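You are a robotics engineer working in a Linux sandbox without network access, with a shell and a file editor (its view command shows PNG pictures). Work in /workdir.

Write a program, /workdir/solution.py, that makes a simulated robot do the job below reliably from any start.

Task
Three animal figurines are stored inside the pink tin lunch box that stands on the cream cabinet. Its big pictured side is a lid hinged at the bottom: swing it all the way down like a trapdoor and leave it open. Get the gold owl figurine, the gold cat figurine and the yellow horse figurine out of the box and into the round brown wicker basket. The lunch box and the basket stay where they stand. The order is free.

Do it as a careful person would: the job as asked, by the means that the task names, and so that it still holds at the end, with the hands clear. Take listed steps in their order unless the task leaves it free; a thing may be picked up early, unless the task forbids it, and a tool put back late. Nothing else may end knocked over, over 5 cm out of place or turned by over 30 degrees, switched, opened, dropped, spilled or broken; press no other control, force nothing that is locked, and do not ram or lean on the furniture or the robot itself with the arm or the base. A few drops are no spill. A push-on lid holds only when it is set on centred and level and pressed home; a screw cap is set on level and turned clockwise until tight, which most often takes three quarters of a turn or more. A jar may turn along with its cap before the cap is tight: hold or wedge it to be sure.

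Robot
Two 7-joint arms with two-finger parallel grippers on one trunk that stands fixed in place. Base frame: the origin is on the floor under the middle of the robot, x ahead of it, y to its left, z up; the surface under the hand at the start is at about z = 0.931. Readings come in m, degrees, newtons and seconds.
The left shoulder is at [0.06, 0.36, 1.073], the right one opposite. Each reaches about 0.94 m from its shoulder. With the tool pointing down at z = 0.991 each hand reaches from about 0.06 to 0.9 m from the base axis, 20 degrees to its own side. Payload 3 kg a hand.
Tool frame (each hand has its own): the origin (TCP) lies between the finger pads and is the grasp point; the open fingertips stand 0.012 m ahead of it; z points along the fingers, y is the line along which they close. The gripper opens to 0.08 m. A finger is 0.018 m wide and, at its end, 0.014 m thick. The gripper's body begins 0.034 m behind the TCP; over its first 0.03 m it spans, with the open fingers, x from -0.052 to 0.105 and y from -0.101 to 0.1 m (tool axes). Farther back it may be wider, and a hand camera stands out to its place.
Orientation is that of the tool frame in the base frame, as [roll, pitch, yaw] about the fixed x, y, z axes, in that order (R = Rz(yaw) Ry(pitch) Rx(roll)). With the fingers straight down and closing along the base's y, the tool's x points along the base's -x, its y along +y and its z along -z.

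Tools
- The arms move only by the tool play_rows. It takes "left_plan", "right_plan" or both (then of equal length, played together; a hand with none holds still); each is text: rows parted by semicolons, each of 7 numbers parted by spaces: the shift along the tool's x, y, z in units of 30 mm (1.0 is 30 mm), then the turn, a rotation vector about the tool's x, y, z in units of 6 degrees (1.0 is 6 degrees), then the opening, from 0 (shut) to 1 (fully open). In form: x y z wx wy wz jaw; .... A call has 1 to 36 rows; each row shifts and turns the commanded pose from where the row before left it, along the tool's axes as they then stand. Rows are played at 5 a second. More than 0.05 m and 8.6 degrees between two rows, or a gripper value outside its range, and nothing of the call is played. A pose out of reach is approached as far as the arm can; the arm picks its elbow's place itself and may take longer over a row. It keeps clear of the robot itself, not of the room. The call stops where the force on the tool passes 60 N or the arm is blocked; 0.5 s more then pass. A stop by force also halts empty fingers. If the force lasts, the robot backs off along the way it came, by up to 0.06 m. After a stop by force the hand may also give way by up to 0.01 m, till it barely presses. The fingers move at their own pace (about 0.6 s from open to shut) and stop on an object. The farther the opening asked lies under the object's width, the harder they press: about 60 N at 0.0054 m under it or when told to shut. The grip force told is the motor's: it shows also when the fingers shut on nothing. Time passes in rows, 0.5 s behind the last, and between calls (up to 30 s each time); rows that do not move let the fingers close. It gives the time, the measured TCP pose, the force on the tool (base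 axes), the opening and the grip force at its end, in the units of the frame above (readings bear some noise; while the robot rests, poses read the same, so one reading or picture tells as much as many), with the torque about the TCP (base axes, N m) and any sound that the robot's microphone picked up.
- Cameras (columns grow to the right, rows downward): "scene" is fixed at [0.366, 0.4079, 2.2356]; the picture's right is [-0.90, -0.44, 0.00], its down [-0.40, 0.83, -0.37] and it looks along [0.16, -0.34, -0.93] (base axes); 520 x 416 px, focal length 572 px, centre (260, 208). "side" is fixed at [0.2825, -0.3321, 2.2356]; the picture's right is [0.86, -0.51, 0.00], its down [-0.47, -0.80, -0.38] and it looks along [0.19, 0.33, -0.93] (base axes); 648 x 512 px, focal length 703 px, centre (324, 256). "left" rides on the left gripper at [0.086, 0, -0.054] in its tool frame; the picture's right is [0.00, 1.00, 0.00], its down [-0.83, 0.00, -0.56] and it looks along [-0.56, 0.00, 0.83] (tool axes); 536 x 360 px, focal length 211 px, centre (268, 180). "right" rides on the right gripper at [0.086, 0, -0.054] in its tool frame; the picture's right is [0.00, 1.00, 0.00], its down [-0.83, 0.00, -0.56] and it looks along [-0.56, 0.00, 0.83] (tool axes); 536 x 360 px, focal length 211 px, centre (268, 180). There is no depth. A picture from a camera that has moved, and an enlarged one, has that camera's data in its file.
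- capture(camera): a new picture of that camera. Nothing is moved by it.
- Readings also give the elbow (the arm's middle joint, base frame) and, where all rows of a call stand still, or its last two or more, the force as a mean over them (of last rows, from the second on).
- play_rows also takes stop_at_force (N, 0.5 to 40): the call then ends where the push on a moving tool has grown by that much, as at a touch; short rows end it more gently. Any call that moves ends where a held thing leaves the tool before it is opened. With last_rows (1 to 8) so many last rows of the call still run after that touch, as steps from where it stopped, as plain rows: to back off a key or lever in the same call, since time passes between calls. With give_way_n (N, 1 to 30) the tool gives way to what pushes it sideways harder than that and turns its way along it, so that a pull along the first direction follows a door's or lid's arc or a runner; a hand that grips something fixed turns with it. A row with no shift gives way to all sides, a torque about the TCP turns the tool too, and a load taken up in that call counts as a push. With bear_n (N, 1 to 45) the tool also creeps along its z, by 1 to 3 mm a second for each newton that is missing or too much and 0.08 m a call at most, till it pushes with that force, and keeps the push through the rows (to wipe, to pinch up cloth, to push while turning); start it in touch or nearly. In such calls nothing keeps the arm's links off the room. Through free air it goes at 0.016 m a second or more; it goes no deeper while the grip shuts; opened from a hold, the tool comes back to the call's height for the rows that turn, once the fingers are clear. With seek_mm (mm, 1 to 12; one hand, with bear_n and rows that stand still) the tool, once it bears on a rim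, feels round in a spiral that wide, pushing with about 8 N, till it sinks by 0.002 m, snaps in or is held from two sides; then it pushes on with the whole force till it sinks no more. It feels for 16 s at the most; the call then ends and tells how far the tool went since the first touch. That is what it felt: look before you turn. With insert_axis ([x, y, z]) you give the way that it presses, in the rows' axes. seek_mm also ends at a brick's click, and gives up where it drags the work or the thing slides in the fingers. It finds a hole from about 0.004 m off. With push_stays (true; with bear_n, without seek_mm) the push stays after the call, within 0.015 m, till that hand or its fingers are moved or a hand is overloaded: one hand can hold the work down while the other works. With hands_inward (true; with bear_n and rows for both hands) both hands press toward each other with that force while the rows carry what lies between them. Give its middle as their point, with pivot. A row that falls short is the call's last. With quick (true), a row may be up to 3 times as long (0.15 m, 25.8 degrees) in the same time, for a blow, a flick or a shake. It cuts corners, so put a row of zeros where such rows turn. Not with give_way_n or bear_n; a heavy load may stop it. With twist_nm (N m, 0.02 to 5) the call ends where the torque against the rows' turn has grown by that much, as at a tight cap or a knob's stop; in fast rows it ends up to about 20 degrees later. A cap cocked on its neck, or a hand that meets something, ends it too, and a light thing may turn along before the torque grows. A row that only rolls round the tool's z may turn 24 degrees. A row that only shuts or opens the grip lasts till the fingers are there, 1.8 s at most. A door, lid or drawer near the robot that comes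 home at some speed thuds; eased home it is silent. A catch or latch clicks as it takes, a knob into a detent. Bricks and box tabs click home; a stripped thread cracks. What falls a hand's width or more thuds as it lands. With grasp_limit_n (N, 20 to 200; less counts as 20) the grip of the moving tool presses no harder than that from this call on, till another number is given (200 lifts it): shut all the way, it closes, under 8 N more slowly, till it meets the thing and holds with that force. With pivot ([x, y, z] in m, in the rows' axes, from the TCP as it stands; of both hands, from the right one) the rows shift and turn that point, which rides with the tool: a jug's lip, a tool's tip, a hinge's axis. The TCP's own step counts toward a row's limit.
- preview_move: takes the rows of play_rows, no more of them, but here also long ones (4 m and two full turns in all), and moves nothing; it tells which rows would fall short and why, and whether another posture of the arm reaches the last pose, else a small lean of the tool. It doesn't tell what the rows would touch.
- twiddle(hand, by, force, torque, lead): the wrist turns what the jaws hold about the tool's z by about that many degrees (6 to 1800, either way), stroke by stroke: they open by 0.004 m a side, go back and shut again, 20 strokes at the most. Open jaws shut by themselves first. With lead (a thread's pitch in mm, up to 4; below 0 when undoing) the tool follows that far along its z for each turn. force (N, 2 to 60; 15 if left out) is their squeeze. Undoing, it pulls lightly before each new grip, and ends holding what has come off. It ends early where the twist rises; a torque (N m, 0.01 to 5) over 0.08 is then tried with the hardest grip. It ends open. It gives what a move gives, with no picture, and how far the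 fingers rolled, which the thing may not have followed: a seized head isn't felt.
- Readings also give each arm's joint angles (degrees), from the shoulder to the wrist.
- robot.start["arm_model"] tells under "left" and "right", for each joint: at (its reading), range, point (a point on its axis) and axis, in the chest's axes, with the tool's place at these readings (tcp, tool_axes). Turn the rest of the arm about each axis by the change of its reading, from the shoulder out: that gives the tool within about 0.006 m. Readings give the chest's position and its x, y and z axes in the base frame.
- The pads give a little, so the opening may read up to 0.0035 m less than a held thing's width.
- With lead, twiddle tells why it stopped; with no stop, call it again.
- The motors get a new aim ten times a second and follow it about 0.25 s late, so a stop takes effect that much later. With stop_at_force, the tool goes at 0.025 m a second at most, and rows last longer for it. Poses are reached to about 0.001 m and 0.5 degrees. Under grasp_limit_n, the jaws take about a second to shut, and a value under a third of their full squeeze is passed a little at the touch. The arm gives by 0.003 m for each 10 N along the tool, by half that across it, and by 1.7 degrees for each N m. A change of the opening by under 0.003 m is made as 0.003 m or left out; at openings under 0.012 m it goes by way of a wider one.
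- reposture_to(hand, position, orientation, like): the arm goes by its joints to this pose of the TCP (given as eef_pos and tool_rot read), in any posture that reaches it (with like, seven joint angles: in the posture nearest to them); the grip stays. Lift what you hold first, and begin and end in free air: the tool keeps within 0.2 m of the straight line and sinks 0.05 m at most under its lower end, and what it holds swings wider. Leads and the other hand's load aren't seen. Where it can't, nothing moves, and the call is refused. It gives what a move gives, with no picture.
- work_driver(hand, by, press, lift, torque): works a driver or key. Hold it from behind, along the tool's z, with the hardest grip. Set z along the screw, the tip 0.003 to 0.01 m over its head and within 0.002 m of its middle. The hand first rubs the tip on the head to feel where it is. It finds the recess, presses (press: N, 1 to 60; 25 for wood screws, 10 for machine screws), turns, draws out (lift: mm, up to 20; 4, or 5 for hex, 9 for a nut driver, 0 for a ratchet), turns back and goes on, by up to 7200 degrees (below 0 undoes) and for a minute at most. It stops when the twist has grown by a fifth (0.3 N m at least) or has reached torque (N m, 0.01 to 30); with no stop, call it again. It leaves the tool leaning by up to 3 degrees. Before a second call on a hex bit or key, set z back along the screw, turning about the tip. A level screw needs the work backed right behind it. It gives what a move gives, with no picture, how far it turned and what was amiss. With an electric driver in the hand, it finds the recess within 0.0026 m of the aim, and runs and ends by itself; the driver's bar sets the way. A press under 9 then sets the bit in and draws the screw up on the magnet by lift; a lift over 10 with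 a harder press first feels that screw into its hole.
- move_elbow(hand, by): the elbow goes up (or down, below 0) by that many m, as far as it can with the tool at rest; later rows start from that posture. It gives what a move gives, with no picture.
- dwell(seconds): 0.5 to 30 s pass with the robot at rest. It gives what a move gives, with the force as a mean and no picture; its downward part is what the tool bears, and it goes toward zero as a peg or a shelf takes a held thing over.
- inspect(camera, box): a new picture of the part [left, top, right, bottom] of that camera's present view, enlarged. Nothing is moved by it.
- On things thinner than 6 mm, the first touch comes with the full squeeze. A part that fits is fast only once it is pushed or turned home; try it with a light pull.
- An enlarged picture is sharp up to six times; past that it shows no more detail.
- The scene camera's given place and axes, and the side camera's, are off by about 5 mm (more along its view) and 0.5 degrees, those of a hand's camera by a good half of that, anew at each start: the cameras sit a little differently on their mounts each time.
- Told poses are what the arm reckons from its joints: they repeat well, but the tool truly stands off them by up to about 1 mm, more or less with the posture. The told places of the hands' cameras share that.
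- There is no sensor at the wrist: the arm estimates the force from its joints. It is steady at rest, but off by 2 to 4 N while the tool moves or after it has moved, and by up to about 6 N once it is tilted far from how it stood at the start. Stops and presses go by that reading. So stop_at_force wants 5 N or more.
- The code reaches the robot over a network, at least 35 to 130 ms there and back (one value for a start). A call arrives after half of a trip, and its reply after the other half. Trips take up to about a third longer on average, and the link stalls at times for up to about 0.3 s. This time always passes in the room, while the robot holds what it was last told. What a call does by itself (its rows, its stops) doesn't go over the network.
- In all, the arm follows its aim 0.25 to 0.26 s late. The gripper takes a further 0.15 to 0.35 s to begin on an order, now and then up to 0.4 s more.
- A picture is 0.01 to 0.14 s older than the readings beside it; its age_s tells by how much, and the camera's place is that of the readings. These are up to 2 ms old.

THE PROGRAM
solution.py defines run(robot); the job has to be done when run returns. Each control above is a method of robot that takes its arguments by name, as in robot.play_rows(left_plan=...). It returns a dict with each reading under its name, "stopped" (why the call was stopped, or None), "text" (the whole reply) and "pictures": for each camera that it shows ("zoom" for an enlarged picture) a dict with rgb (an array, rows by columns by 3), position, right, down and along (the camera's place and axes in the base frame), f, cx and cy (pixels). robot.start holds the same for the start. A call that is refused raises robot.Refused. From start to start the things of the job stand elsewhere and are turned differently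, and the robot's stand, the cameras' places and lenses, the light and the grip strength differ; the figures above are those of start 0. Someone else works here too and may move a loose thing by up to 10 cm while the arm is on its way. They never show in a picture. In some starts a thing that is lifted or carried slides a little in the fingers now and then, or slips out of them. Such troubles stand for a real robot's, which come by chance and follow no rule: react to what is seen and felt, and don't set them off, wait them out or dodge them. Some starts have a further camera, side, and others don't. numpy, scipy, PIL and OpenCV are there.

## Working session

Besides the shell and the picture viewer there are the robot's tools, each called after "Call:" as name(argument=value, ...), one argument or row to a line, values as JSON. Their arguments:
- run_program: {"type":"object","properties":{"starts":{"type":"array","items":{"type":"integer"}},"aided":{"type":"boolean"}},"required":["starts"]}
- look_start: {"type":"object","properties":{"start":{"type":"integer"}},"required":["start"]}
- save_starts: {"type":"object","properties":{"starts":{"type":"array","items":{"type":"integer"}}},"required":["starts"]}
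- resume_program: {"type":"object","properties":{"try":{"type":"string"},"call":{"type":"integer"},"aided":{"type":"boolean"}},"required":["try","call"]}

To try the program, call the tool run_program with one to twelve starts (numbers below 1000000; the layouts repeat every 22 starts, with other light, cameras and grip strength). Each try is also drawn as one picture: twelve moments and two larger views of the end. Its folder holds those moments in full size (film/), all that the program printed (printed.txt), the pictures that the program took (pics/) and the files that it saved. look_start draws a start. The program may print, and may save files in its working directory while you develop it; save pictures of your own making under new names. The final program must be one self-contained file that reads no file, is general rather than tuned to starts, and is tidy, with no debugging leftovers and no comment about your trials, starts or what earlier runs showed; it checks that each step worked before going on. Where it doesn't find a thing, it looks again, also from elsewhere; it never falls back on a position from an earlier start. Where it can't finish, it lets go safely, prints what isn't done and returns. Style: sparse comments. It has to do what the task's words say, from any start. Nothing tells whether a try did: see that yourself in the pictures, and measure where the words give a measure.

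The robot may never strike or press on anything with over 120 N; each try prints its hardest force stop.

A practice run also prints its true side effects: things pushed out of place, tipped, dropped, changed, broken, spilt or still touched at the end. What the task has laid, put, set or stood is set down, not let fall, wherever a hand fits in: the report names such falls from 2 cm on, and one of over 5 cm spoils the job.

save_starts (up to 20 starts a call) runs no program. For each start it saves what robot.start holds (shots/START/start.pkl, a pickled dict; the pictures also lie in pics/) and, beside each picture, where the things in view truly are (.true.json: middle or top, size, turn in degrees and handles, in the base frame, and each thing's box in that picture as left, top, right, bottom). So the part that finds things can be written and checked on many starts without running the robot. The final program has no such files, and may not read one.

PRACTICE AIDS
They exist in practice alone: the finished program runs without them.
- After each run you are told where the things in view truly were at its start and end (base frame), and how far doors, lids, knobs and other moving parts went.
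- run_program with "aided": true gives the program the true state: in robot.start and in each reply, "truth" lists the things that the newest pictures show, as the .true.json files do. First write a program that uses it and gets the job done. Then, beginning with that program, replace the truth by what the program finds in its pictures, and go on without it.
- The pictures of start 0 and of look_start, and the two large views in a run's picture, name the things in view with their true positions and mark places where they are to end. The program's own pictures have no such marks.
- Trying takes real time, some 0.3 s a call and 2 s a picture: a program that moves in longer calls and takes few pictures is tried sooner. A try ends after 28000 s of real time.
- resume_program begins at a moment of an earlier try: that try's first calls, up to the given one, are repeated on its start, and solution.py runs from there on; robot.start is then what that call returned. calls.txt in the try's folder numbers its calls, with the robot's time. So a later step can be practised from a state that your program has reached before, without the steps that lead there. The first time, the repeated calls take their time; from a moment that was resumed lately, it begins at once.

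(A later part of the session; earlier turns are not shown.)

```bash
cd /workdir && cat dev/p7_watch.py dev/p8_job.py
```

```text
# ---------------------------------------------------------------- keeping track of the room

LID_ANGLES = (5, 8, 12, 16, 20, 88)
SURE, LIKELY = 0.45, 0.3


class Watch:
    """Finds the things of the job and keeps the room up to date."""

    def __init__(self, rig):
        self.rig = rig
        self.room = Room(ROUGH_TOP)
        self.lenses = rig.robot.start["pictures"]
        self.mount = np.linalg.inv(rig.tool("left")) @ camera_frame(self.lenses["left"])
        self.offsets = np.zeros((len(CAMERAS), 6))
        self.doubt = spread([0.004, 0.004, 0.008, 0.6, 0.6, 0.4] * 2, [0.0025, 0.0025, 0.008, 0.2, 0.2, 0.2] * 2)
        self.uncalibrated = set(HANDS)
        self.whites = {}
        self.missing = {}

    def look(self, camera, target=None, radius=None):
        """A new view; with a target, a hand camera's view of it, enlarged."""
        lens = self.lenses[camera]
        low, high = np.zeros(2), np.array(lens["rgb"].shape[1::-1])
        if target is not None:
            local = to_local(self.rig.tool(camera) @ self.mount, target)
            scale = lens["f"] / max(local[2], 0.02)
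            middle = (lens["cx"], lens["cy"]) + scale * local[:2]
            low, high = np.clip(middle - scale * radius, 0, high - 60), np.clip(middle + scale * radius, 60, high)
        picture = self.rig.call("inspect", camera=camera, box=[int(side) for side in (*low, *high)])["pictures"]["zoom"]
        if target is None and camera in self.uncalibrated and self.rig.opening[camera] == FULL_OPEN:
            self.calibrate(camera, picture)
        view = View(camera, picture, self.rig.balls_before(camera))
        view.frame = view.corrected(self.offsets[view.index])
        if self.whites.get(view.index) is None:
            top = lattice(pose(ROUGH_TOP * UP), np.arange(0.4, 0.85, 0.015), np.arange(-0.4, 0.3, 0.015))
            self.whites[view.index] = view.commonest_tone(top)
        if self.whites[view.index] is None:
            view.free[:] = 0
        else:
            view.tones -= self.whites[view.index]
        return view

    def with_cameras(self, thing, *sigmas):
        return Fit(thing, block_diag(spread(*sigmas), self.doubt), self.offsets)

    def calibrate(self, hand, picture):
        """Finds how the hand's camera sits on its mount, from where it sees the fingers."""
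        fingers = self.with_cameras(Fingers(self.rig.tool(hand), self.rig.width(hand)), 0.0002)
        view = View(hand, picture, np.zeros((0, 4)))
        fit = best_fit(fingers, [view], Room(0), (0.005, 0.003, 0.002, 0.0015), 200, 0.94)
        if fit.share > 0.85:
            self.offsets, self.doubt = fit.offsets, fit.covariance[1:, 1:]
            self.uncalibrated.remove(hand)

    def align(self, view):
        """Finds how a fixed camera sits on its mount, from where it sees the box."""
        prior = self.with_cameras(self.room.box, 0.001, 0.001, 0.001, 0.2, 0.003, 0.5)
        fit = best_fit(prior, [view], self.room, MEDIUM, 40, 0.9)
        if fit.share > 0.6 and fit.count > 25:
            self.offsets = fit.offsets
        view.frame = view.corrected(self.offsets[view.index])

    def take_box(self, fits, views, least):
        fit = max((fit for fit in fits if fit.thing.angle > 2.5), key=MERIT, default=None)
        if not fit or fit.share < least:
            raise Astray("the lunch box wasn't found")
        for view in views:
            view.frame = view.corrected(fit.offsets[view.index])
        self.room.move_box(fit.thing)
        return fit

    def find_box(self, views):
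        bare = Room(self.room.table)
        guess = guess_box(views, self.room)
        rough = best_fit(Fit(guess, spread(0.02, 0.02, 0.007, 8, 0.01, 0.01)), views, bare, WIDE, 8).thing
        self.take_box([fit_edges(self.with_cameras(replace(rough, angle=angle), 0.03, 0.03, 0.01, 8, 0.03, 2),
                                 views, bare, NARROW) for angle in LID_ANGLES], views, 0.4)

    def measure_box(self, close, views, least):
        box, fits = self.room.box, []
        for angle in sorted(LID_ANGLES, key=lambda angle: abs(angle - box.angle)):
            prior = self.with_cameras(replace(box, angle=angle), 0.015, 0.015, 0.007, 3, 0.02, 2)
            fits.append(best_fit(prior, close, self.room, MEDIUM, 10, 0.82))
            if fits[-1].share > 0.82 and fits[-1].thing.angle > 2.5:
                break
        self.offsets = self.take_box(fits, views, least).offsets

    def find_basket(self, views, least=0.45):
        fits = []
        for guess in guess_baskets(views, self.room):
            prior = Fit(guess, spread(0.02, 0.02, 0.003, 0.004))
            fits.append(best_fit(prior, views, self.room, (0.02, 0.012, 0.006, 0.004), 8, 0.75))
            if fits[-1].merit > 0.6:
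                break
        fit = max(fits, key=MERIT)
        if fit.merit < least:
            raise Astray("the basket wasn't found")
        self.room.move_basket(fit.thing)

    def find_furniture(self, views):
        steep = [view for view in views if CAMERAS[view.index] in HANDS or view.frame[2, 2] < -0.75]
        frame = shifted(self.room.box.frame, -Box.HINGE * UP)
        self.room.shelf, self.room.top, self.room.edges = find_shelf(steep, frame), frame, find_top(steep, frame)

    def survey(self):
        """Finds box, basket and furniture from afar, then measures the box from close by."""
        room, first_time = self.room, not (self.missing or self.room.figures)
        self.rig.settle()
        far = [self.look(camera) for camera in self.lenses]
        if first_time:
            room.box, room.table = None, ROUGH_TOP
        self.find_box(far)
        if first_time:
            self.find_furniture(far)
        self.find_basket(far, 0.25)
        wide, close = self.two_views(room.box.point(-0.03, 0, 0.1), 0.17, 50)
        try:
            self.measure_box(close, far + wide, 0.78)
        except Astray:
            self.find_box(wide)
            self.measure_box(close, far + wide, 0.65)
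        for view in far:
            if CAMERAS[view.index] not in HANDS:
                self.align(view)
        self.find_basket(far + wide)
        if first_time:
            self.find_furniture(far)
            self.missing = {name: Figure(name, pose(room.box.point(0.03, 0, 0))) for name in SHAPES}

    def two_views(self, target, radius, elevation):
        """Wide and enlarged views of the target from two sides."""
        hand, postures = plan_views(self.rig, self.room, self.mount, target, radius, elevation)
        wide, close = [], []
        for posture in postures:
            self.rig.bring(self.room, hand, posture)
            self.rig.settle()
            wide.append(self.look(hand))
            close.append(self.look(hand, target, radius))
        return wide, close

    def far_views(self):
        return [self.look(camera) for camera in self.lenses if camera not in HANDS]

    def track(self, thing, middle, play, views):
        """Fits a thing anew, with the fixed cameras' help if the views leave doubt. Returns the fit and the views."""
        fit = refit(thing, play, [view for view in views if norm(view.eye - middle) < 0.4], self.room)
        if fit.merit < 0.55:
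            views = views + self.far_views()
            fit = refit(thing, play, views, self.room)
        return fit, views

    def check_box(self, views):
        room, play = self.room, spread(0.008, 0.005, 0.0005, 2, 0.001, 1)
        fit, views = self.track(room.box, room.box.point(0, 0, 0.08), play, views)
        if fit.count < 25:
            return
        if fit.share < 0.7:
            swung = max((fit_edges(Fit(replace(room.box, angle=angle), play), views, room, NARROW)
                         for angle in range(8, 89, 8)), key=MERIT)
            fit = swung if swung.merit > fit.merit + 0.15 else fit
        if fit.share < 0.55:
            raise Astray("the lunch box isn't as expected")
        room.move_box(fit.thing)

    def check_basket(self, views):
        basket = self.room.basket
        fit, views = self.track(basket, basket.foot + basket.height * UP, spread(0.012, 0.012, 0.001, 0.001), views)
        if fit.share > 0.5:
            self.room.move_basket(fit.thing)
        elif fit.count > 25:
            self.find_basket(views)

    def check(self, views):
        self.check_box(views)
        self.check_basket(views)

    def glance(self, hand):
        self.rig.settle()
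        return [self.look(hand)]

    def lose(self, name):
        self.missing[name] = self.room.figures.pop(name)

    def regain(self, figure):
        self.room.figures[figure.name] = figure
        del self.missing[figure.name]

    def compare(self, figure, views, play):
        maps = [clues(view, figure.name, self.room, figure.middle) for view in views]
        return refine_figure(figure, views, maps, self.room, play)

    def examine(self, place, radius):
        """Checks the figurines known at a place and looks for the missing ones. Returns the doubtful finds."""
        room, doubtful = self.room, []
        target = np.append(place[:2], room.table + 0.045)
        try:
            wide, close = self.two_views(target, radius, 25 if radius < 0.12 else 50)
        except Stuck:
            return []
        self.check(wide)
        for name, figure in list(room.figures.items()):
            if norm(figure.middle - target) < radius and in_sight(figure, close, room):
                score, room.figures[name] = self.compare(figure, close, 0.004)
                if score < LIKELY:
                    self.lose(name)
        for name in sorted(self.missing):
            score, figure = find_figure(self.missing[name], close, room, target, radius)
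            if score > SURE and radius < 0.12:
                self.regain(figure)
            elif score > LIKELY:
                doubtful.append((score, figure))
        return doubtful

    def search(self, name):
        """Looks for a missing figurine where it was last, then in the basket, in the box and all over the top."""
        room, last, doubtful = self.room, self.missing[name], []
        front, back, right = room.edges
        inside = room.box.point(0.02, 0, 0)
        zones = lattice(room.top, np.linspace(front, back, 5)[1::2], np.linspace(right, 0.2, 5)[1::2]).reshape(-1, 3)
        places = [(inside, 0.11), (room.basket.foot, 0.09)]
        places.sort(key=lambda place: norm(place[0] - last.middle))
        places.insert(int(room.box.holds(last) or room.basket.holds(last)), (last.middle, 0.19))
        places += [(zone, 0.22) for zone in zones[np.argsort(norm(zones - last.middle))]]
        for place, radius in places:
            for _, hint in self.examine(place, radius):
                if hint.name == name:
                    doubtful += [(score, figure) for score, figure in self.examine(hint.middle, 0.08)
                                 if figure.name == name and norm(figure.middle - hint.middle) < 0.015]
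            if name in room.figures:
                return
        if not doubtful:
            raise Stuck(f"the {name} wasn't found")
        self.regain(max(doubtful, key=SCORE)[1])


# ---------------------------------------------------------------- the job

TURN = 3  # setbacks after which another figurine gets its turn


class Job:
    def __init__(self, robot):
        self.rig = Rig(robot)
        self.watch = Watch(self.rig)
        self.room = self.watch.room
        self.lookouts = {hand: self.rig.joints(hand) for hand in HANDS}
        self.setbacks = dict.fromkeys(("lid", *SHAPES), 0.0)
        self.troubles = {}

    def survey(self):
        """Looks round from where the hands are, and if that fails from other places."""
        for share in (0, 0.3, 0.15, 0.6):
            try:
                return self.watch.survey()
            except Trouble:
                for hand in sorted(HANDS, key=self.rig.parked):
                    with suppress(Trouble):
                        self.rig.travel(self.room, hand, share * PARKED + (1 - share) * self.lookouts[hand])
        return self.watch.survey()

    def lid_is_open(self):
        return self.room.box is not None and self.room.box.angle > 84

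    def open_lid(self):
        rig, room = self.rig, self.room
        option, hand, posture = plan_lid(rig, room)
        rig.bring(room, hand, posture)
        self.watch.check(self.watch.glance(hand))
        (above, near, inside, *arc), openings = lid_stroke(room.box, *option)
        rig.set_opening(hand, openings[0])
        for aside in (0, 0.002, -0.002, 0.004):
            shift = aside * room.box.frame[:3, 0]
            rig.move(hand, [shifted(near, shift)], speed=0.06)
            rig.follow(hand, [shifted(inside, shift)], speed=0.015, stop_at_force=6)
            if rig.short_of(hand, shifted(inside, shift)) < 0.005:
                break
        else:
            rig.move(hand, [above], openings=[FULL_OPEN])
            raise Astray("the finger didn't get behind the lid")
        rig.follow(hand, arc, speed=0.05, openings=openings[3:])
        out = shifted(rig.tool(hand), -0.02 * room.box.frame[:3, 0])
        rig.follow(hand, [out], speed=0.012)
        rig.follow(hand, [shifted(out, 0.12 * UP)])
        room.box = replace(room.box, angle=88)
        self.watch.examine(room.box.point(0.02, 0, 0), 0.11)

    def in_basket(self, name):
        return name in self.room.figures and self.room.basket.holds(self.room.figures[name])

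    def advance(self, name):
        """Takes a figurine one stage on: out onto the lid, or into the basket."""
        if name in self.watch.missing:
            self.watch.search(name)
            return
        transfer = plan_transfer(self.rig, self.room, self.room.figures[name], bold=self.setbacks[name] >= TURN)
        self.rig.bring(self.room, transfer.hand, transfer.posture)
        transfer = self.line_up(name, transfer)
        try:
            self.grip(name, transfer)
            self.carry(name, transfer)
        except Trouble:
            self.watch.lose(name)
            raise
        finally:
            self.let_go(name, transfer.hand)
        self.confirm(name, transfer)

    def line_up(self, name, transfer):
        """Looks at the figurine once more and centres the fingers on it."""
        rig, watch, hand, planned = self.rig, self.watch, transfer.hand, self.room.figures[name]
        rig.move(hand, [transfer.ready])
        watch.check(watch.glance(hand))
        score, seen = watch.compare(planned, [watch.look(hand, planned.middle, 0.07)], 0.003)
        grasp = seen.frame @ np.linalg.inv(planned.frame) @ transfer.grasp
        off = to_local(transfer.grasp, grasp[:3, 3])
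        if score < LIKELY or abs(off[1]) > 0.004 or norm(off) > 0.008:
            watch.lose(name)
            raise Trouble(f"the {name} isn't where it was")
        shift = off[1] * transfer.grasp[:3, 1]
        self.room.figures[name] = planned.shifted(shift)
        return replace(transfer, grasp=shifted(transfer.grasp, shift),
                       way=[shifted(transfer.way[0], shift), *transfer.way[1:]])

    def grip(self, name, transfer):
        rig, hand = self.rig, transfer.hand
        rig.set_opening(hand, transfer.opening)
        rig.move(hand, [backed_off(transfer.grasp, 0.04)], speed=0.06)
        rig.follow(hand, [transfer.grasp], speed=0.025, stop_at_force=7)
        if rig.short_of(hand, transfer.grasp) > 0.005:
            raise Trouble(f"the hand didn't get to the {name}")
        if transfer.width:
            rig.set_opening(hand, 0, grasp_limit_n=40)
            least = transfer.width - 0.008 if transfer.basket else 0
            if not max(least, 0.004) < rig.width(hand) < transfer.width + 0.006:
                raise Trouble(f"the {name} wasn't gripped")

    def carry(self, name, transfer):
        rig, room, hand, figure = self.rig, self.room, transfer.hand, self.room.figures[name]
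        start, width, trail = rig.tool(hand), rig.width(hand), []

        def go(way):
            for corner in way:
                if abs(rig.width(hand) - width) > 0.003 and len(trail) < 2:
                    raise Trouble(f"the {name} slid in the fingers")
                rig.move(hand, [corner], speed=0.06 if rig.short_of(hand, corner) < 0.1 else 0.12)
                if transfer.basket:
                    trail.append(corner)

        def note_place():
            room.figures[name] = replace(figure, frame=rig.tool(hand) @ np.linalg.inv(start) @ figure.frame)

        def go_over_basket():
            go(transfer.way)
            note_place()
            self.watch.check_basket(self.watch.glance(hand))
            return room.basket.foot - transfer.basket.foot

        try:
            if transfer.basket:
                shift = go_over_basket()
                if norm(shift) > 0.01:
                    transfer = plan_onward(rig, room, room.figures[name], transfer)
                    shift = go_over_basket()
                transfer = replace(transfer, way=[shifted(transfer.way[-1], shift)], goal=shifted(transfer.goal, shift))
            go(transfer.way)
            self.set_down(hand, transfer.goal, 0.001 if transfer.fall else 0.004)
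        except Trouble:
            rig.settle()
            if rig.width(hand) > 0.003:
                rig.follow(hand, trail[::-1], speed=0.08)
                here = rig.tool(hand)
                rig.follow(hand, [shifted(here, (start[2, 3] - here[2, 3]) * UP)], stop_at_force=6)
            raise
        finally:
            note_place()

    def set_down(self, hand, goal, beyond):
        rig = self.rig
        for _ in range(3):
            before = rig.short_of(hand, goal)
            if before > 0.025:
                rig.follow(hand, [shifted(goal, 0.012 * UP)], speed=0.025, stop_at_force=7)
            if rig.width(hand) < 0.003:
                raise Trouble("the figurine slipped from the fingers")
            if rig.short_of(hand, goal) < 0.025:
                rig.follow(hand, [shifted(goal, -beyond * UP)], speed=0.012, stop_at_force=6)
                return
            if before - rig.short_of(hand, goal) < 0.006:
                break
        raise Trouble("something is in the way where the figurine should stand")

    def let_go(self, name, hand):
        rig = self.rig
        rig.set_opening(hand, rig.width(hand) + 0.012 if rig.opening[hand] == 0 else rig.opening[hand])
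        rig.follow(hand, plan_retreat(self.room.without(name), rig.tool(hand), rig.opening[hand]), speed=0.08)
        rig.set_opening(hand, FULL_OPEN)

    def confirm(self, name, transfer):
        figure = self.room.figures[name]
        score, _ = self.watch.compare(figure, [self.watch.look(transfer.hand, figure.middle, 0.08)], 0.003)
        if score < LIKELY or not transfer.width:
            self.watch.lose(name)
        self.watch.check([self.watch.look(transfer.hand)])

    def undone(self):
        return ["lid"] * (not self.lid_is_open()) + [name for name in SHAPES if not self.in_basket(name)]

    def rank(self, name):
        """The lid comes first. Figurines that give trouble take turns; lost ones and those outside go ahead."""
        figure = self.room.figures.get(name)
        return name != "lid", self.setbacks[name] // TURN, 1 + self.room.box.holds(figure) if figure else 0

    def work(self):
        self.survey()
        while self.undone():
            name = min(self.undone(), key=self.rank)
            if self.setbacks[name] >= 4 * TURN:
                return
            try:
                if name == "lid":
                    self.open_lid()
                else:
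                    self.advance(name)
                self.setbacks[name] += 0.25
            except Trouble as why:
                self.troubles[name] = why
                self.setbacks[name] += TURN if isinstance(why, Stuck) else 1
                if isinstance(why, Astray):
                    self.survey()

    def finish(self):
        for hand in HANDS:
            try:
                self.rig.park(self.room, hand)
            except Trouble as why:
                print(f"The {hand} arm isn't drawn back: {why}.")
        for name in self.undone():
            lack = "the lid isn't open" if name == "lid" else f"the {name} isn't in the basket"
            print(f"Not done: {lack} ({self.troubles.get(name, 'not got to')}).")


def run(robot):
    job = Job(robot)
    try:
        job.work()
    except Trouble as why:
        print(f"Giving up: {why}.")
    job.finish()
```

```bash
cd /workdir && cat dev/p3_room.py dev/p4_rig.py
```

```text
# ---------------------------------------------------------------- the things of the job

@dataclass
class Grip:
    point: tuple
    width: float
    across: tuple = None  # closing direction; None for a round part
    cost: float = 0.0


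@dataclass
class Shape:
    """A figurine at nominal size: a round foot and ellipsoids (middle, half axes, pitch); it faces +x."""
    foot_radius: float
    foot_height: float
    parts: list
    grips: list

    def __post_init__(self):
        half = self.foot_height / 2
        rim = heading(np.arange(0, 360, 30.0)) * (self.foot_radius - half) + half * UP
        balls = [np.column_stack([rim, np.full(len(rim), half)])]
        for middle, size, pitch in self.parts:
            longest, radius = np.argmax(size), np.sort(size)[1]
            reach = turn(EY, pitch)[:, longest] * (size[longest] - radius) * 0.8
            count = 1 if size[longest] < 1.2 * radius else 2 if size[longest] < 2.5 * radius else 3
            balls.append(row_of_balls(middle - reach * (count > 1), middle + reach, radius, count))
        self.balls = np.vstack(balls)
        self.middles = np.array([middle for middle, _, _ in self.parts])
        self.stretches = np.array([turn(EY, pitch) * size for _, size, pitch in self.parts])
        self.shrinks = np.linalg.inv(self.stretches)
        counts = [int(4 + 550 * size.sum()) for _, size, _ in self.parts]
        self.owners = np.repeat(np.arange(len(counts)), counts)
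        self.circles = np.vstack([ring_strokes(0, 1, count) for count in counts])
        self.skin, self.normals = self.surface()

    def surface(self):
        """Points spread over the surface, and the normals there; ears and eyes give no hold and have none."""
        points, normals = [], []
        for (middle, size, _), stretch, shrink in zip(self.parts, self.stretches, self.shrinks):
            height = np.linspace(-1, 1, int(1.7e5 * size.sum() ** 2))[:, None]
            globe = heading(137.5 * np.arange(len(height))) * np.sqrt(1 - height ** 2) + height * UP
            points.append(middle + globe @ stretch.T)
            normals.append(unit(globe @ shrink) * (size.max() > 0.008))
        outward = heading(np.arange(0, 360, 8.0))
        for height, inset in product((0, self.foot_height), (0, 0.001, 0.004, 0.007)):
            points.append(outward * (self.foot_radius - inset) + height * UP)
            normals.append(np.tile(UP if height else -UP, (len(outward), 1)) if inset else outward)
        return np.vstack(points), np.vstack(normals)

    def outline(self, eye):
        """Strokes round each part and round the foot, and which of them lie on the silhouette."""
        eyes = np.einsum("pij,pj->pi", self.shrinks, eye - self.middles)
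        near = 1 / norm(eyes)[:, None] ** 2
        side = unit(np.cross(eyes, (0.1, 0.2, 1))) * np.sqrt(np.maximum(1 - near, 0.01))
        centres, firsts, seconds = np.einsum("pij,kpj->kpi", self.stretches,
                                             [eyes * near, side, np.cross(unit(eyes), side)])[:, self.owners, None]
        body = (self.middles[self.owners, None] + centres
                + self.circles[..., :1] * firsts + self.circles[..., 1:2] * seconds)
        rings = [ring_strokes(self.foot_height * UP, self.foot_radius, 32),
                 ring_strokes(0, self.foot_radius, 32)[:, ::-1]]
        strokes = np.vstack([body, *rings])
        rays = unit((strokes[:, 0] - eye) @ np.swapaxes(self.shrinks, 1, 2))
        covered = (norm(eyes)[:, None] ** 2 - np.einsum("pni,pi->pn", rays, eyes) ** 2 < 0.98).any(0)
        if eye[2] < 0:
            sole = eye + (body[:, 0] - eye) * eye[2] / (eye[2] - body[:, 0, 2:])
            covered[:len(body)] |= norm(sole) < self.foot_radius
        wall = rings[1][:, 1] @ eye > self.foot_radius ** 2
        rims = np.concatenate([wall != (eye[2] > self.foot_height), wall != (eye[2] < 0)])
        flipped = len(body) + np.flatnonzero(np.tile(wall, 2))
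        strokes[flipped] = strokes[flipped, ::-1]
        return strokes, np.append(np.ones(len(body), bool), rims) & ~covered


def parts(*rows):
    """Ellipsoids given in mm; one on the left side stands for a pair."""
    return [(np.array([x, side, z]) / 1000, np.array(size) / 1000, pitch)
            for (x, y, z), size, pitch in rows for side in sorted({y, -abs(y)})]


SHAPES = {
    "horse": Shape(0.0207, 0.006,
                   parts(((0.5, 0, 41.5), (23.5, 8.7, 9), 0), ((16.5, 0, 58), (9, 5, 16), 28),
                         ((31, 0, 70), (13, 4.5, 6), 21), ((21, 3.5, 78), (1.8, 1.4, 4), 0),
                         ((16.3, 5.4, 23), (2.7, 3, 17), 0), ((-15, 5.4, 23), (2.7, 3, 17), 0),
                         ((-22, 0, 36.5), (2.6, 2, 11), 0), ((0, 0, 47.5), (6, 8.7, 4.3), 0)),
                   [Grip((0.021, 0, 0.063), 0.011, EY), Grip((0.005, 0, 0.043), 0.017, EY),
                    Grip((0, 0, 0.042), 0.048, EX, 2)]),
    "cat": Shape(0.0232, 0.0075,
                 parts(((-2, 0, 31.7), (18.7, 17.3, 26), 0), ((5.6, 0, 67.5), (13.5, 14.5, 13), 0),
                       ((5, 9, 83), (3, 3.3, 7.7), 0), ((15.7, 7, 21), (4.4, 3.7, 14.4), 0),
                       ((-17.5, -13, 30), (2.7, 2.5, 20), 0)),
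                 [Grip((0.0035, 0, 0.0665), 0.029), Grip((-0.002, 0, 0.033), 0.035)]),
    "owl": Shape(0.0203, 0.0075,
                 parts(((0, 0, 32), (17, 18.7, 25.4), 0), ((1.3, 0, 63.5), (14.8, 16.7, 14), 0),
                       ((0.6, 12.5, 78), (2.3, 2.5, 6.5), 0), ((14, 8, 65), (2.7, 5.7, 6.3), 0)),
                 [Grip((0.0013, 0, 0.0635), 0.0335), Grip((0, 0, 0.032), 0.037)]),
}


@dataclass
class Figure:
    name: str
    frame: np.ndarray
    scale: float = 1.0

    @property
    def shape(self):
        return SHAPES[self.name]

    @property
    def middle(self):
        return self.frame[:3, 3] + 0.036 * self.scale * self.frame[:3, 2]

    @property
    def upright(self):
        return self.frame[2, 2] > 0.95

    def balls(self):
        balls = self.shape.balls * self.scale
        return np.column_stack([to_world(self.frame, balls[:, :3]), balls[:, 3]])

    def shifted(self, by):
        return Figure(self.name, shifted(self.frame, by), self.scale)

    def changed(self, by):
        axes = turn(by[3:6], 1) @ self.frame[:3, :3]
        place = self.middle + by[:3] - 0.036 * self.scale * axes[:, 2]
        return Figure(self.name, pose(place, axes), self.scale + by[6])

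    def outline(self, eye):
        strokes, shown = self.shape.outline(to_local(self.frame, eye) / self.scale)
        return to_world(self.frame, strokes * self.scale), shown


@dataclass
class Box:
    """Its frame lies in the middle of the hinge, x into the box, z up. Sizes are nominal, times scale."""
    frame: np.ndarray
    scale: float
    angle: float
    HALF, FRONT, BACK, TOP, LID, WALL, HINGE = 0.1065, 0.0032, 0.0873, 0.1706, 0.1706, 0.0013, 0.005

    def up_lid(self, angle):
        return self.frame[:3, :3] @ turn(EY, -angle) @ UP

    def lid_frame(self):
        return self.frame @ pose(np.zeros(3), turn(EY, -self.angle))

    def point(self, *local):
        return self.frame[:3, 3] + self.frame[:3, :3] @ local

    def inland(self, points):
        """How far the points lie inside the ground plan of the box and its open lid."""
        x, y, _ = np.moveaxis(to_local(self.frame, points) / self.scale, -1, 0)
        return np.minimum.reduce([x + self.LID, self.BACK - x, self.HALF - np.abs(y)])

    def holds(self, figure):
        return self.inland(figure.middle) > 0 and to_local(self.frame, figure.middle)[0] > -0.025

    def distance(self, points):
        local = to_local(self.frame, points) / self.scale
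        low, high = np.array([(self.FRONT, -self.HALF, -self.HINGE), (self.BACK, self.HALF, self.TOP)])
        hollow = block_distance(local, low + (-1, 0.002, 0.002), high - 0.002)
        walls = np.maximum(block_distance(local, low, high), -hollow)
        walls = np.where(hollow < 0, np.hypot(hollow, np.maximum(self.FRONT - local[..., 0], 0)), walls)
        handle = block_distance(local, (0.04, -0.048, self.TOP), (0.05, 0.048, self.TOP + 0.029))
        return np.minimum(walls, handle) * self.scale

    def lid_distance(self, points):
        local = to_local(self.lid_frame(), points) / self.scale
        return block_distance(local, (-0.002, -self.HALF, 0), (0.002, self.HALF, self.LID)) * self.scale

    def changed(self, by):
        frame = pose(self.frame[:3, 3] + by[:3], turn(UP, by[3]) @ self.frame[:3, :3])
        return Box(frame, self.scale + by[4], self.angle + by[5])

    def outline(self, eye):
        """Strokes along the edges, and which of them can show from the eye."""
        body, facing = block_strokes((self.FRONT, -self.HALF, -self.HINGE), (self.BACK, self.HALF, self.TOP),
                                     to_local(self.frame, eye) / self.scale, (7, 14, 12))
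        near_rim = (body[:, 0, 0] == self.FRONT) & (facing == 2)
        body[near_rim] = np.clip(body[near_rim], (0, self.WALL - self.HALF, -1),
                                 (1, self.HALF - self.WALL, self.TOP - self.WALL))
        shown = (facing > 0) & (body[:, 0, 2] > 0)
        lid, facing = block_strokes((-self.WALL, -self.HALF, 0), (self.WALL, self.HALF, self.LID),
                                    to_local(self.lid_frame(), eye) / self.scale, (0, 14, 12))
        return (np.vstack([to_world(self.frame, body * self.scale), to_world(self.lid_frame(), lid * self.scale)]),
                np.append(shown, (facing == 1) & (lid[:, 0, 2] > 0)))


@dataclass
class Basket:
    foot: np.ndarray
    radius: float
    height: float
    TAPER, FLOOR, WALL = 0.81, 0.005, 0.004

    def holds(self, figure):
        offset = figure.middle - self.foot
        return norm(offset[:2]) < 0.8 * self.radius and offset[2] < self.height

    def distance(self, points):
        local = points - self.foot
        flat = np.stack([norm(local[..., :2]), local[..., 2]], -1)
        half = self.WALL / 2
        base = np.array([self.TAPER * self.radius - half, 0])
        wall = np.array([self.radius - half, self.height - half]) - base
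        share = np.clip((flat - base) @ wall / (wall @ wall), 0, 1)
        return norm(flat - base - share[..., None] * wall) - half

    def changed(self, by):
        return Basket(self.foot + (*by[:2], 0), self.radius + by[2], self.height + by[3])

    def outline(self, eye):
        """The outer edge of the far rim, the inner edge of the near one, and the wall's outline."""
        top, away = self.foot + self.height * UP, eye - self.foot
        level = self.radius * (self.TAPER + (1 - self.TAPER) * away[2] / self.height)
        grazing = np.degrees(np.arccos(min(level / norm(away[:2]), 1)))
        bearing = np.degrees(np.arctan2(away[1], away[0]))
        rings = [ring_strokes(top, self.radius, 48), ring_strokes(top, self.radius - self.WALL, 48),
                 ring_strokes(self.foot, self.TAPER * self.radius, 48)]
        near = np.abs((np.arange(48) * 7.5 - bearing + 180) % 360 - 180) < grazing
        sides = [line_strokes(self.foot + self.TAPER * self.radius * side, top + self.radius * side, 6)
                 for side in heading(bearing + np.array([-grazing, grazing]))]
        return np.vstack(rings + sides), np.concatenate([~near, near, near, np.full(12, grazing > 25)])


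@dataclass
class Room:
    """What the arms have to keep clear of. The shelf fills x > 0, y > 0 of its frame."""
    table: float
    box: Box = None
    basket: Basket = None
    shelf: np.ndarray = None
    figures: dict = field(default_factory=dict)
    top: np.ndarray = None  # a frame on the cabinet's top
    edges: tuple = None  # its front, back and right edge in that frame
    with_lid: bool = True

    def without(self, name):
        return replace(self, figures={key: figure for key, figure in self.figures.items() if key != name})

    def with_thing(self, thing):
        if isinstance(thing, Figure):
            return self.without(thing.name)
        return replace(self, box=thing) if isinstance(thing, Box) else replace(self, basket=None)

    def move_box(self, box):
        """Figurines go along with a clear shift; a slight one is taken as a better measurement."""
        for name, figure in self.figures.items():
            if self.box.inland(figure.middle) > 0 and norm(box.frame[:3, 3] - self.box.frame[:3, 3]) > 0.012:
                self.figures[name] = replace(figure, frame=box.frame @ np.linalg.inv(self.box.frame) @ figure.frame)
        self.box, self.table = box, box.frame[2, 3] - Box.HINGE

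    def move_basket(self, basket):
        for name, figure in self.figures.items():
            if self.basket.holds(figure):
                self.figures[name] = figure.shifted(basket.foot - self.basket.foot)
        self.basket = basket

    def shelf_distance(self, points):
        if self.shelf is None:
            return np.full(points.shape[:-1], np.inf)
        return block_distance(to_local(self.shelf, points), (0, 0, -3), (3, 3, 3))

    def distance(self, points, floors=True):
        flat = points.reshape(-1, 3)
        gap = self.shelf_distance(flat)
        if floors:
            gap = np.minimum(gap, flat[:, 2] - self.table)
        things = [(f.middle, 0.15, lambda p, balls=f.balls(): balls_distance(p, balls)) for f in self.figures.values()]
        if self.box:
            things.append((self.box.frame[:3, 3], 0.36, self.box.distance))
            if self.with_lid and floors:
                things.append((self.box.frame[:3, 3], 0.34, self.box.lid_distance))
        if self.basket:
            things.append((self.basket.foot, 0.26, self.basket.distance))
        for middle, reach, distance in things:
            near = norm(flat - middle) < reach
            gap[near] = np.minimum(gap[near], distance(flat[near]))
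        return gap.reshape(points.shape[:-1])

    def level(self, points):
        """Height of what a thing at each of the points would rest on."""
        x = to_local(self.box.frame, points)[..., 0]
        on_tin = np.where(x > 0, 0.002, Box.HINGE + 0.001 - x * np.cos(np.radians(self.box.angle)))
        in_basket = norm((points - self.basket.foot)[..., :2]) < self.basket.radius
        return self.table + np.where(in_basket, Basket.FLOOR, on_tin * (self.box.inland(points) > 0))

    def inland(self, points):
        """How far the points lie inside the edges of the cabinet's top, or of the open lid."""
        x, y, _ = np.moveaxis(to_local(self.top, points), -1, 0)
        front, back, right = self.edges
        return np.maximum(np.minimum.reduce([x - front, back - x, y - right]), self.box.inland(points))

    def shows(self, eye, points):
        """Which of the points aren't hidden from the eye."""
        way, gone, free = unit(eye - points), np.full(len(points), 0.005), np.ones(len(points), bool)
        things = replace(self, table=-1.0, shelf=None)
        for _ in range(24):
            gap = things.distance(points + np.minimum(gone, norm(eye - points))[:, None] * way)
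            free &= gap > 0.0004
            gone += np.maximum(gap, 0.0025)
        return free

    def clearance(self, tools, balls, floors=True):
        return (self.distance(to_world(tools, balls[:, :3]), floors) - balls[:, 3]).min(-1)


# ---------------------------------------------------------------- moving the arms

class Rig:
    """The robot's controls, with moves that are checked against the room first."""

    def __init__(self, robot):
        self.robot = robot
        self.state = dict(robot.start)
        self.arms = {hand: Arm(hand, robot.start) for hand in HANDS}
        self.opening = {hand: FULL_OPEN for hand in HANDS}
        self.random = np.random.default_rng(2)

    def call(self, control, **arguments):
        try:
            reply = getattr(self.robot, control)(**arguments)
        except self.robot.Refused as why:
            raise Trouble(f"{control} was refused: {why}") from None
        self.state.update(reply)
        return reply

    def tool(self, hand):
        axes = Rotation.from_euler("xyz", self.state[hand + "_tool_rot"], degrees=True).as_matrix()
        return pose(self.state[hand + "_eef_pos"], axes)

    def joints(self, hand):
        return np.array(self.state[hand + "_joint angles"])

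    def width(self, hand):
        return self.state[hand + "_gripper_width"]

    def short_of(self, hand, goal):
        return norm(goal[:3, 3] - self.tool(hand)[:3, 3])

    def play(self, hand, rows, **options):
        """Returns why the rows were stopped, or None."""
        for first in range(0, len(rows), 36):
            plan = "; ".join(" ".join(f"{value:.5f}" for value in row) for row in rows[first:first + 36])
            stopped = self.call("play_rows", **{hand + "_plan": plan}, **options)["stopped"]
            if stopped:
                return stopped
        return None

    def follow(self, hand, goals, speed=0.12, openings=None, **options):
        """Straight lines through the goals. Returns why the move was stopped, or None."""
        here, rows = self.tool(hand), []
        for index, goal in enumerate(goals):
            if openings is not None:
                self.opening[hand] = openings[index]
            count = max(norm(goal[:3, 3] - here[:3, 3]) / (speed / 5), norm(twist(here, goal)) / 6, 1)
            for step in between(here, goal, int(np.ceil(count))):
                rows.append([*to_local(here, step[:3, 3]) / 0.03, *twist(here, step) / 6,
                             self.opening[hand] / FULL_OPEN])
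                here = step
        return self.play(hand, rows, **options)

    def move(self, hand, goals, **options):
        stopped = self.follow(hand, goals, **options)
        if stopped or self.short_of(hand, goals[-1]) > 0.008:
            raise Trouble(stopped or "the hand didn't get where it should")

    def set_opening(self, hand, opening, **options):
        self.opening[hand] = min(opening, FULL_OPEN)
        self.play(hand, [[0] * 6 + [self.opening[hand] / FULL_OPEN]] * 3, **options)

    def settle(self):
        self.call("dwell", seconds=0.6)

    def balls_before(self, camera):
        """The parts of the robot that may stand in the camera's way."""
        balls = []
        for hand, arm in self.arms.items():
            if hand == camera:
                fingers = finger_balls(self.width(hand))
                balls.append(np.column_stack([to_world(self.tool(hand), fingers[:, :3]), fingers[:, 3] + 0.005]))
            else:
                balls.append(np.column_stack([arm.centres(self.joints(hand)[None])[0], arm.radii + 0.004]))
        return np.vstack(balls)

    def clearance(self, room, hand, q, with_hand=True, other=None):
        """Least gap of the arm in each posture to the room, the two arm stands and the other arm."""
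        arm, idle = self.arms[hand], HANDS[hand == "left"]
        centres = arm.centres(q)
        gaps = room.distance(centres)
        if not with_hand:
            gaps[:, -len(HAND_OUTLINE):] = 1
        other = self.joints(idle) if other is None else other
        body = [np.column_stack([self.arms[idle].centres(other[None])[0], self.arms[idle].radii + 0.02])[::2]]
        body += [row_of_balls(a.shoulder - 0.2 * UP, a.shoulder, 0.11, 3) for a in self.arms.values()]
        gaps[:, 6:] = np.minimum(gaps[:, 6:], balls_distance(centres[:, 6:], np.vstack(body)))
        return (gaps - arm.radii).min(1)

    def track(self, room, hand, q, paths):
        """Follows each path from its posture. Returns the first and last postures and a cost (inf: no way)."""
        arm = self.arms[hand]
        q, first, cost = q.copy(), None, np.zeros(len(q))
        for index in range(paths.shape[1]):
            alive = np.flatnonzero(np.isfinite(cost))
            if not len(alive):
                break
            moved, arrived = arm.solve(q[alive], paths[alive, index], 5 if index else 14)
            gap = self.clearance(room, hand, moved, with_hand=False, other=PARKED)
            smooth = (np.abs(moved - q[alive]).max(1) < 40) | (index == 0)
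            here = arm.strain(moved) + 4 * np.maximum(1 - gap / 0.06, 0) ** 2
            cost[alive] = np.where(arrived & smooth & (gap > 0.012), np.maximum(cost[alive], here), np.inf)
            q[alive] = moved
            first = q.copy() if index == 0 else first
        return first, q, cost

    def best_postures(self, room, hand, paths, tries=12):
        """For each path, the best posture to begin it in, the posture at its end, and the cost."""
        arm = self.arms[hand]
        first, last, cost = np.zeros((len(paths), 7)), np.zeros((len(paths), 7)), np.full(len(paths), np.inf)
        near = np.flatnonzero(arm.within_reach(paths).all(1))
        if len(near):
            guesses = arm.guesses(paths[near, 0], tries)
            guesses[:, 0] = self.joints(hand)
            starts, ends, costs = self.track(room, hand, guesses.reshape(-1, 7), np.repeat(paths[near], tries, 0))
            costs += 0.003 * norm(starts - self.joints(hand))
            best = costs.reshape(-1, tries).argmin(1) + tries * np.arange(len(near))
            first[near], last[near], cost[near] = starts[best], ends[best], costs[best]
        return first, last, cost

    def choose(self, room, paths, costs, hands=HANDS):
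        """The best of the paths, as its index, the hand for it and the posture to begin it in."""
        paths, offers = np.array(paths), []
        for hand in hands:
            first, _, cost = self.best_postures(room, hand, paths)
            index = np.argmin(cost + costs)
            offers.append(((cost + costs)[index], index, hand, first[index]))
        cost, index, hand, q = min(offers, key=SCORE)
        if not np.isfinite(cost):
            raise Trouble("no clear posture reaches there")
        return index, hand, q

    def route(self, room, hand, goal):
        """Postures to pass on a clear way to the goal."""
        start = self.joints(hand)
        ends = self.clearance(room, hand, np.array([start, goal]))

        def clear(a, b, margin):
            a, b = np.broadcast_arrays(a, b)
            share = np.linspace(0, 1, int(np.abs(b - a).max() / 6) + 3)[:, None, None]
            q = (a + share * (b - a)).reshape(-1, 7)
            wanted = np.minimum(ends[0] + 0.0004 * norm(q - start), ends[1] + 0.0004 * norm(q - goal)) - 0.006
            return (self.clearance(room, hand, q) > np.minimum(wanted, margin)).reshape(len(share), -1).all(0)

        arm = self.arms[hand]
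        for margin, scatter in product((0.045, 0.03, 0.022), (12, 20, 35)):
            if clear(start[None], goal[None], margin)[0]:
                return [goal]
            vias = start + self.random.uniform(0, 1, (100, 1)) * (goal - start)
            vias = np.clip(vias + self.random.normal(0, scatter, vias.shape), arm.low + 10, arm.high - 10)
            vias = vias[(self.clearance(room, hand, vias) > margin + 0.005) & (vias[:, 3] > 45)]
            if not len(vias):
                continue
            pairs = list(product(vias[clear(start, vias, margin)], vias[clear(goal, vias, margin)]))
            pairs.sort(key=lambda pair: norm(pair[0] - start) + norm(pair[1] - pair[0]) + norm(goal - pair[1]))
            for a, b in pairs[:60]:
                if clear(a[None], b[None], margin)[0]:
                    return [a, goal] if (a == b).all() else [a, b, goal]
        raise Trouble("no clear way for the arm")

    def pass_through(self, hand, via):
        """Goes to a posture, in legs short enough to keep to the checked way. Tells whether it got there."""
        arm, start = self.arms[hand], self.joints(hand)
        for q in np.linspace(start, via, int(np.ceil((np.abs(via - start).max() - 1) / 45)) + 1)[1:]:
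            tool = arm.tool_at(q)
            angles = Rotation.from_matrix(tool[:3, :3]).as_euler("xyz", degrees=True)
            try:
                stopped = self.call("reposture_to", hand=hand, position=tool[:3, 3].tolist(),
                                    orientation=angles.tolist(), like=q.tolist())["stopped"]
            except Trouble:
                self.move(hand, arm.tool_at(np.linspace(self.joints(hand), q, 9)[1:6]))
                return False
            if stopped:
                raise Trouble(stopped)
            if norm(np.subtract(*arm.centres(np.array([self.joints(hand), q])))).max() > 0.06:
                return False
        return True

    def travel(self, room, hand, goal):
        for _ in range(5):
            if all(self.pass_through(hand, via) for via in self.route(room, hand, goal)):
                return
        raise Trouble("the arm didn't take up its posture")

    def parked(self, hand):
        return np.abs(self.joints(hand) - PARKED).max() < 10

    def park(self, room, hand):
        if not self.parked(hand):
            self.travel(room, hand, PARKED)

    def bring(self, room, hand, q):
        self.park(room, HANDS[hand == "left"])
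        self.travel(room, hand, q)
```

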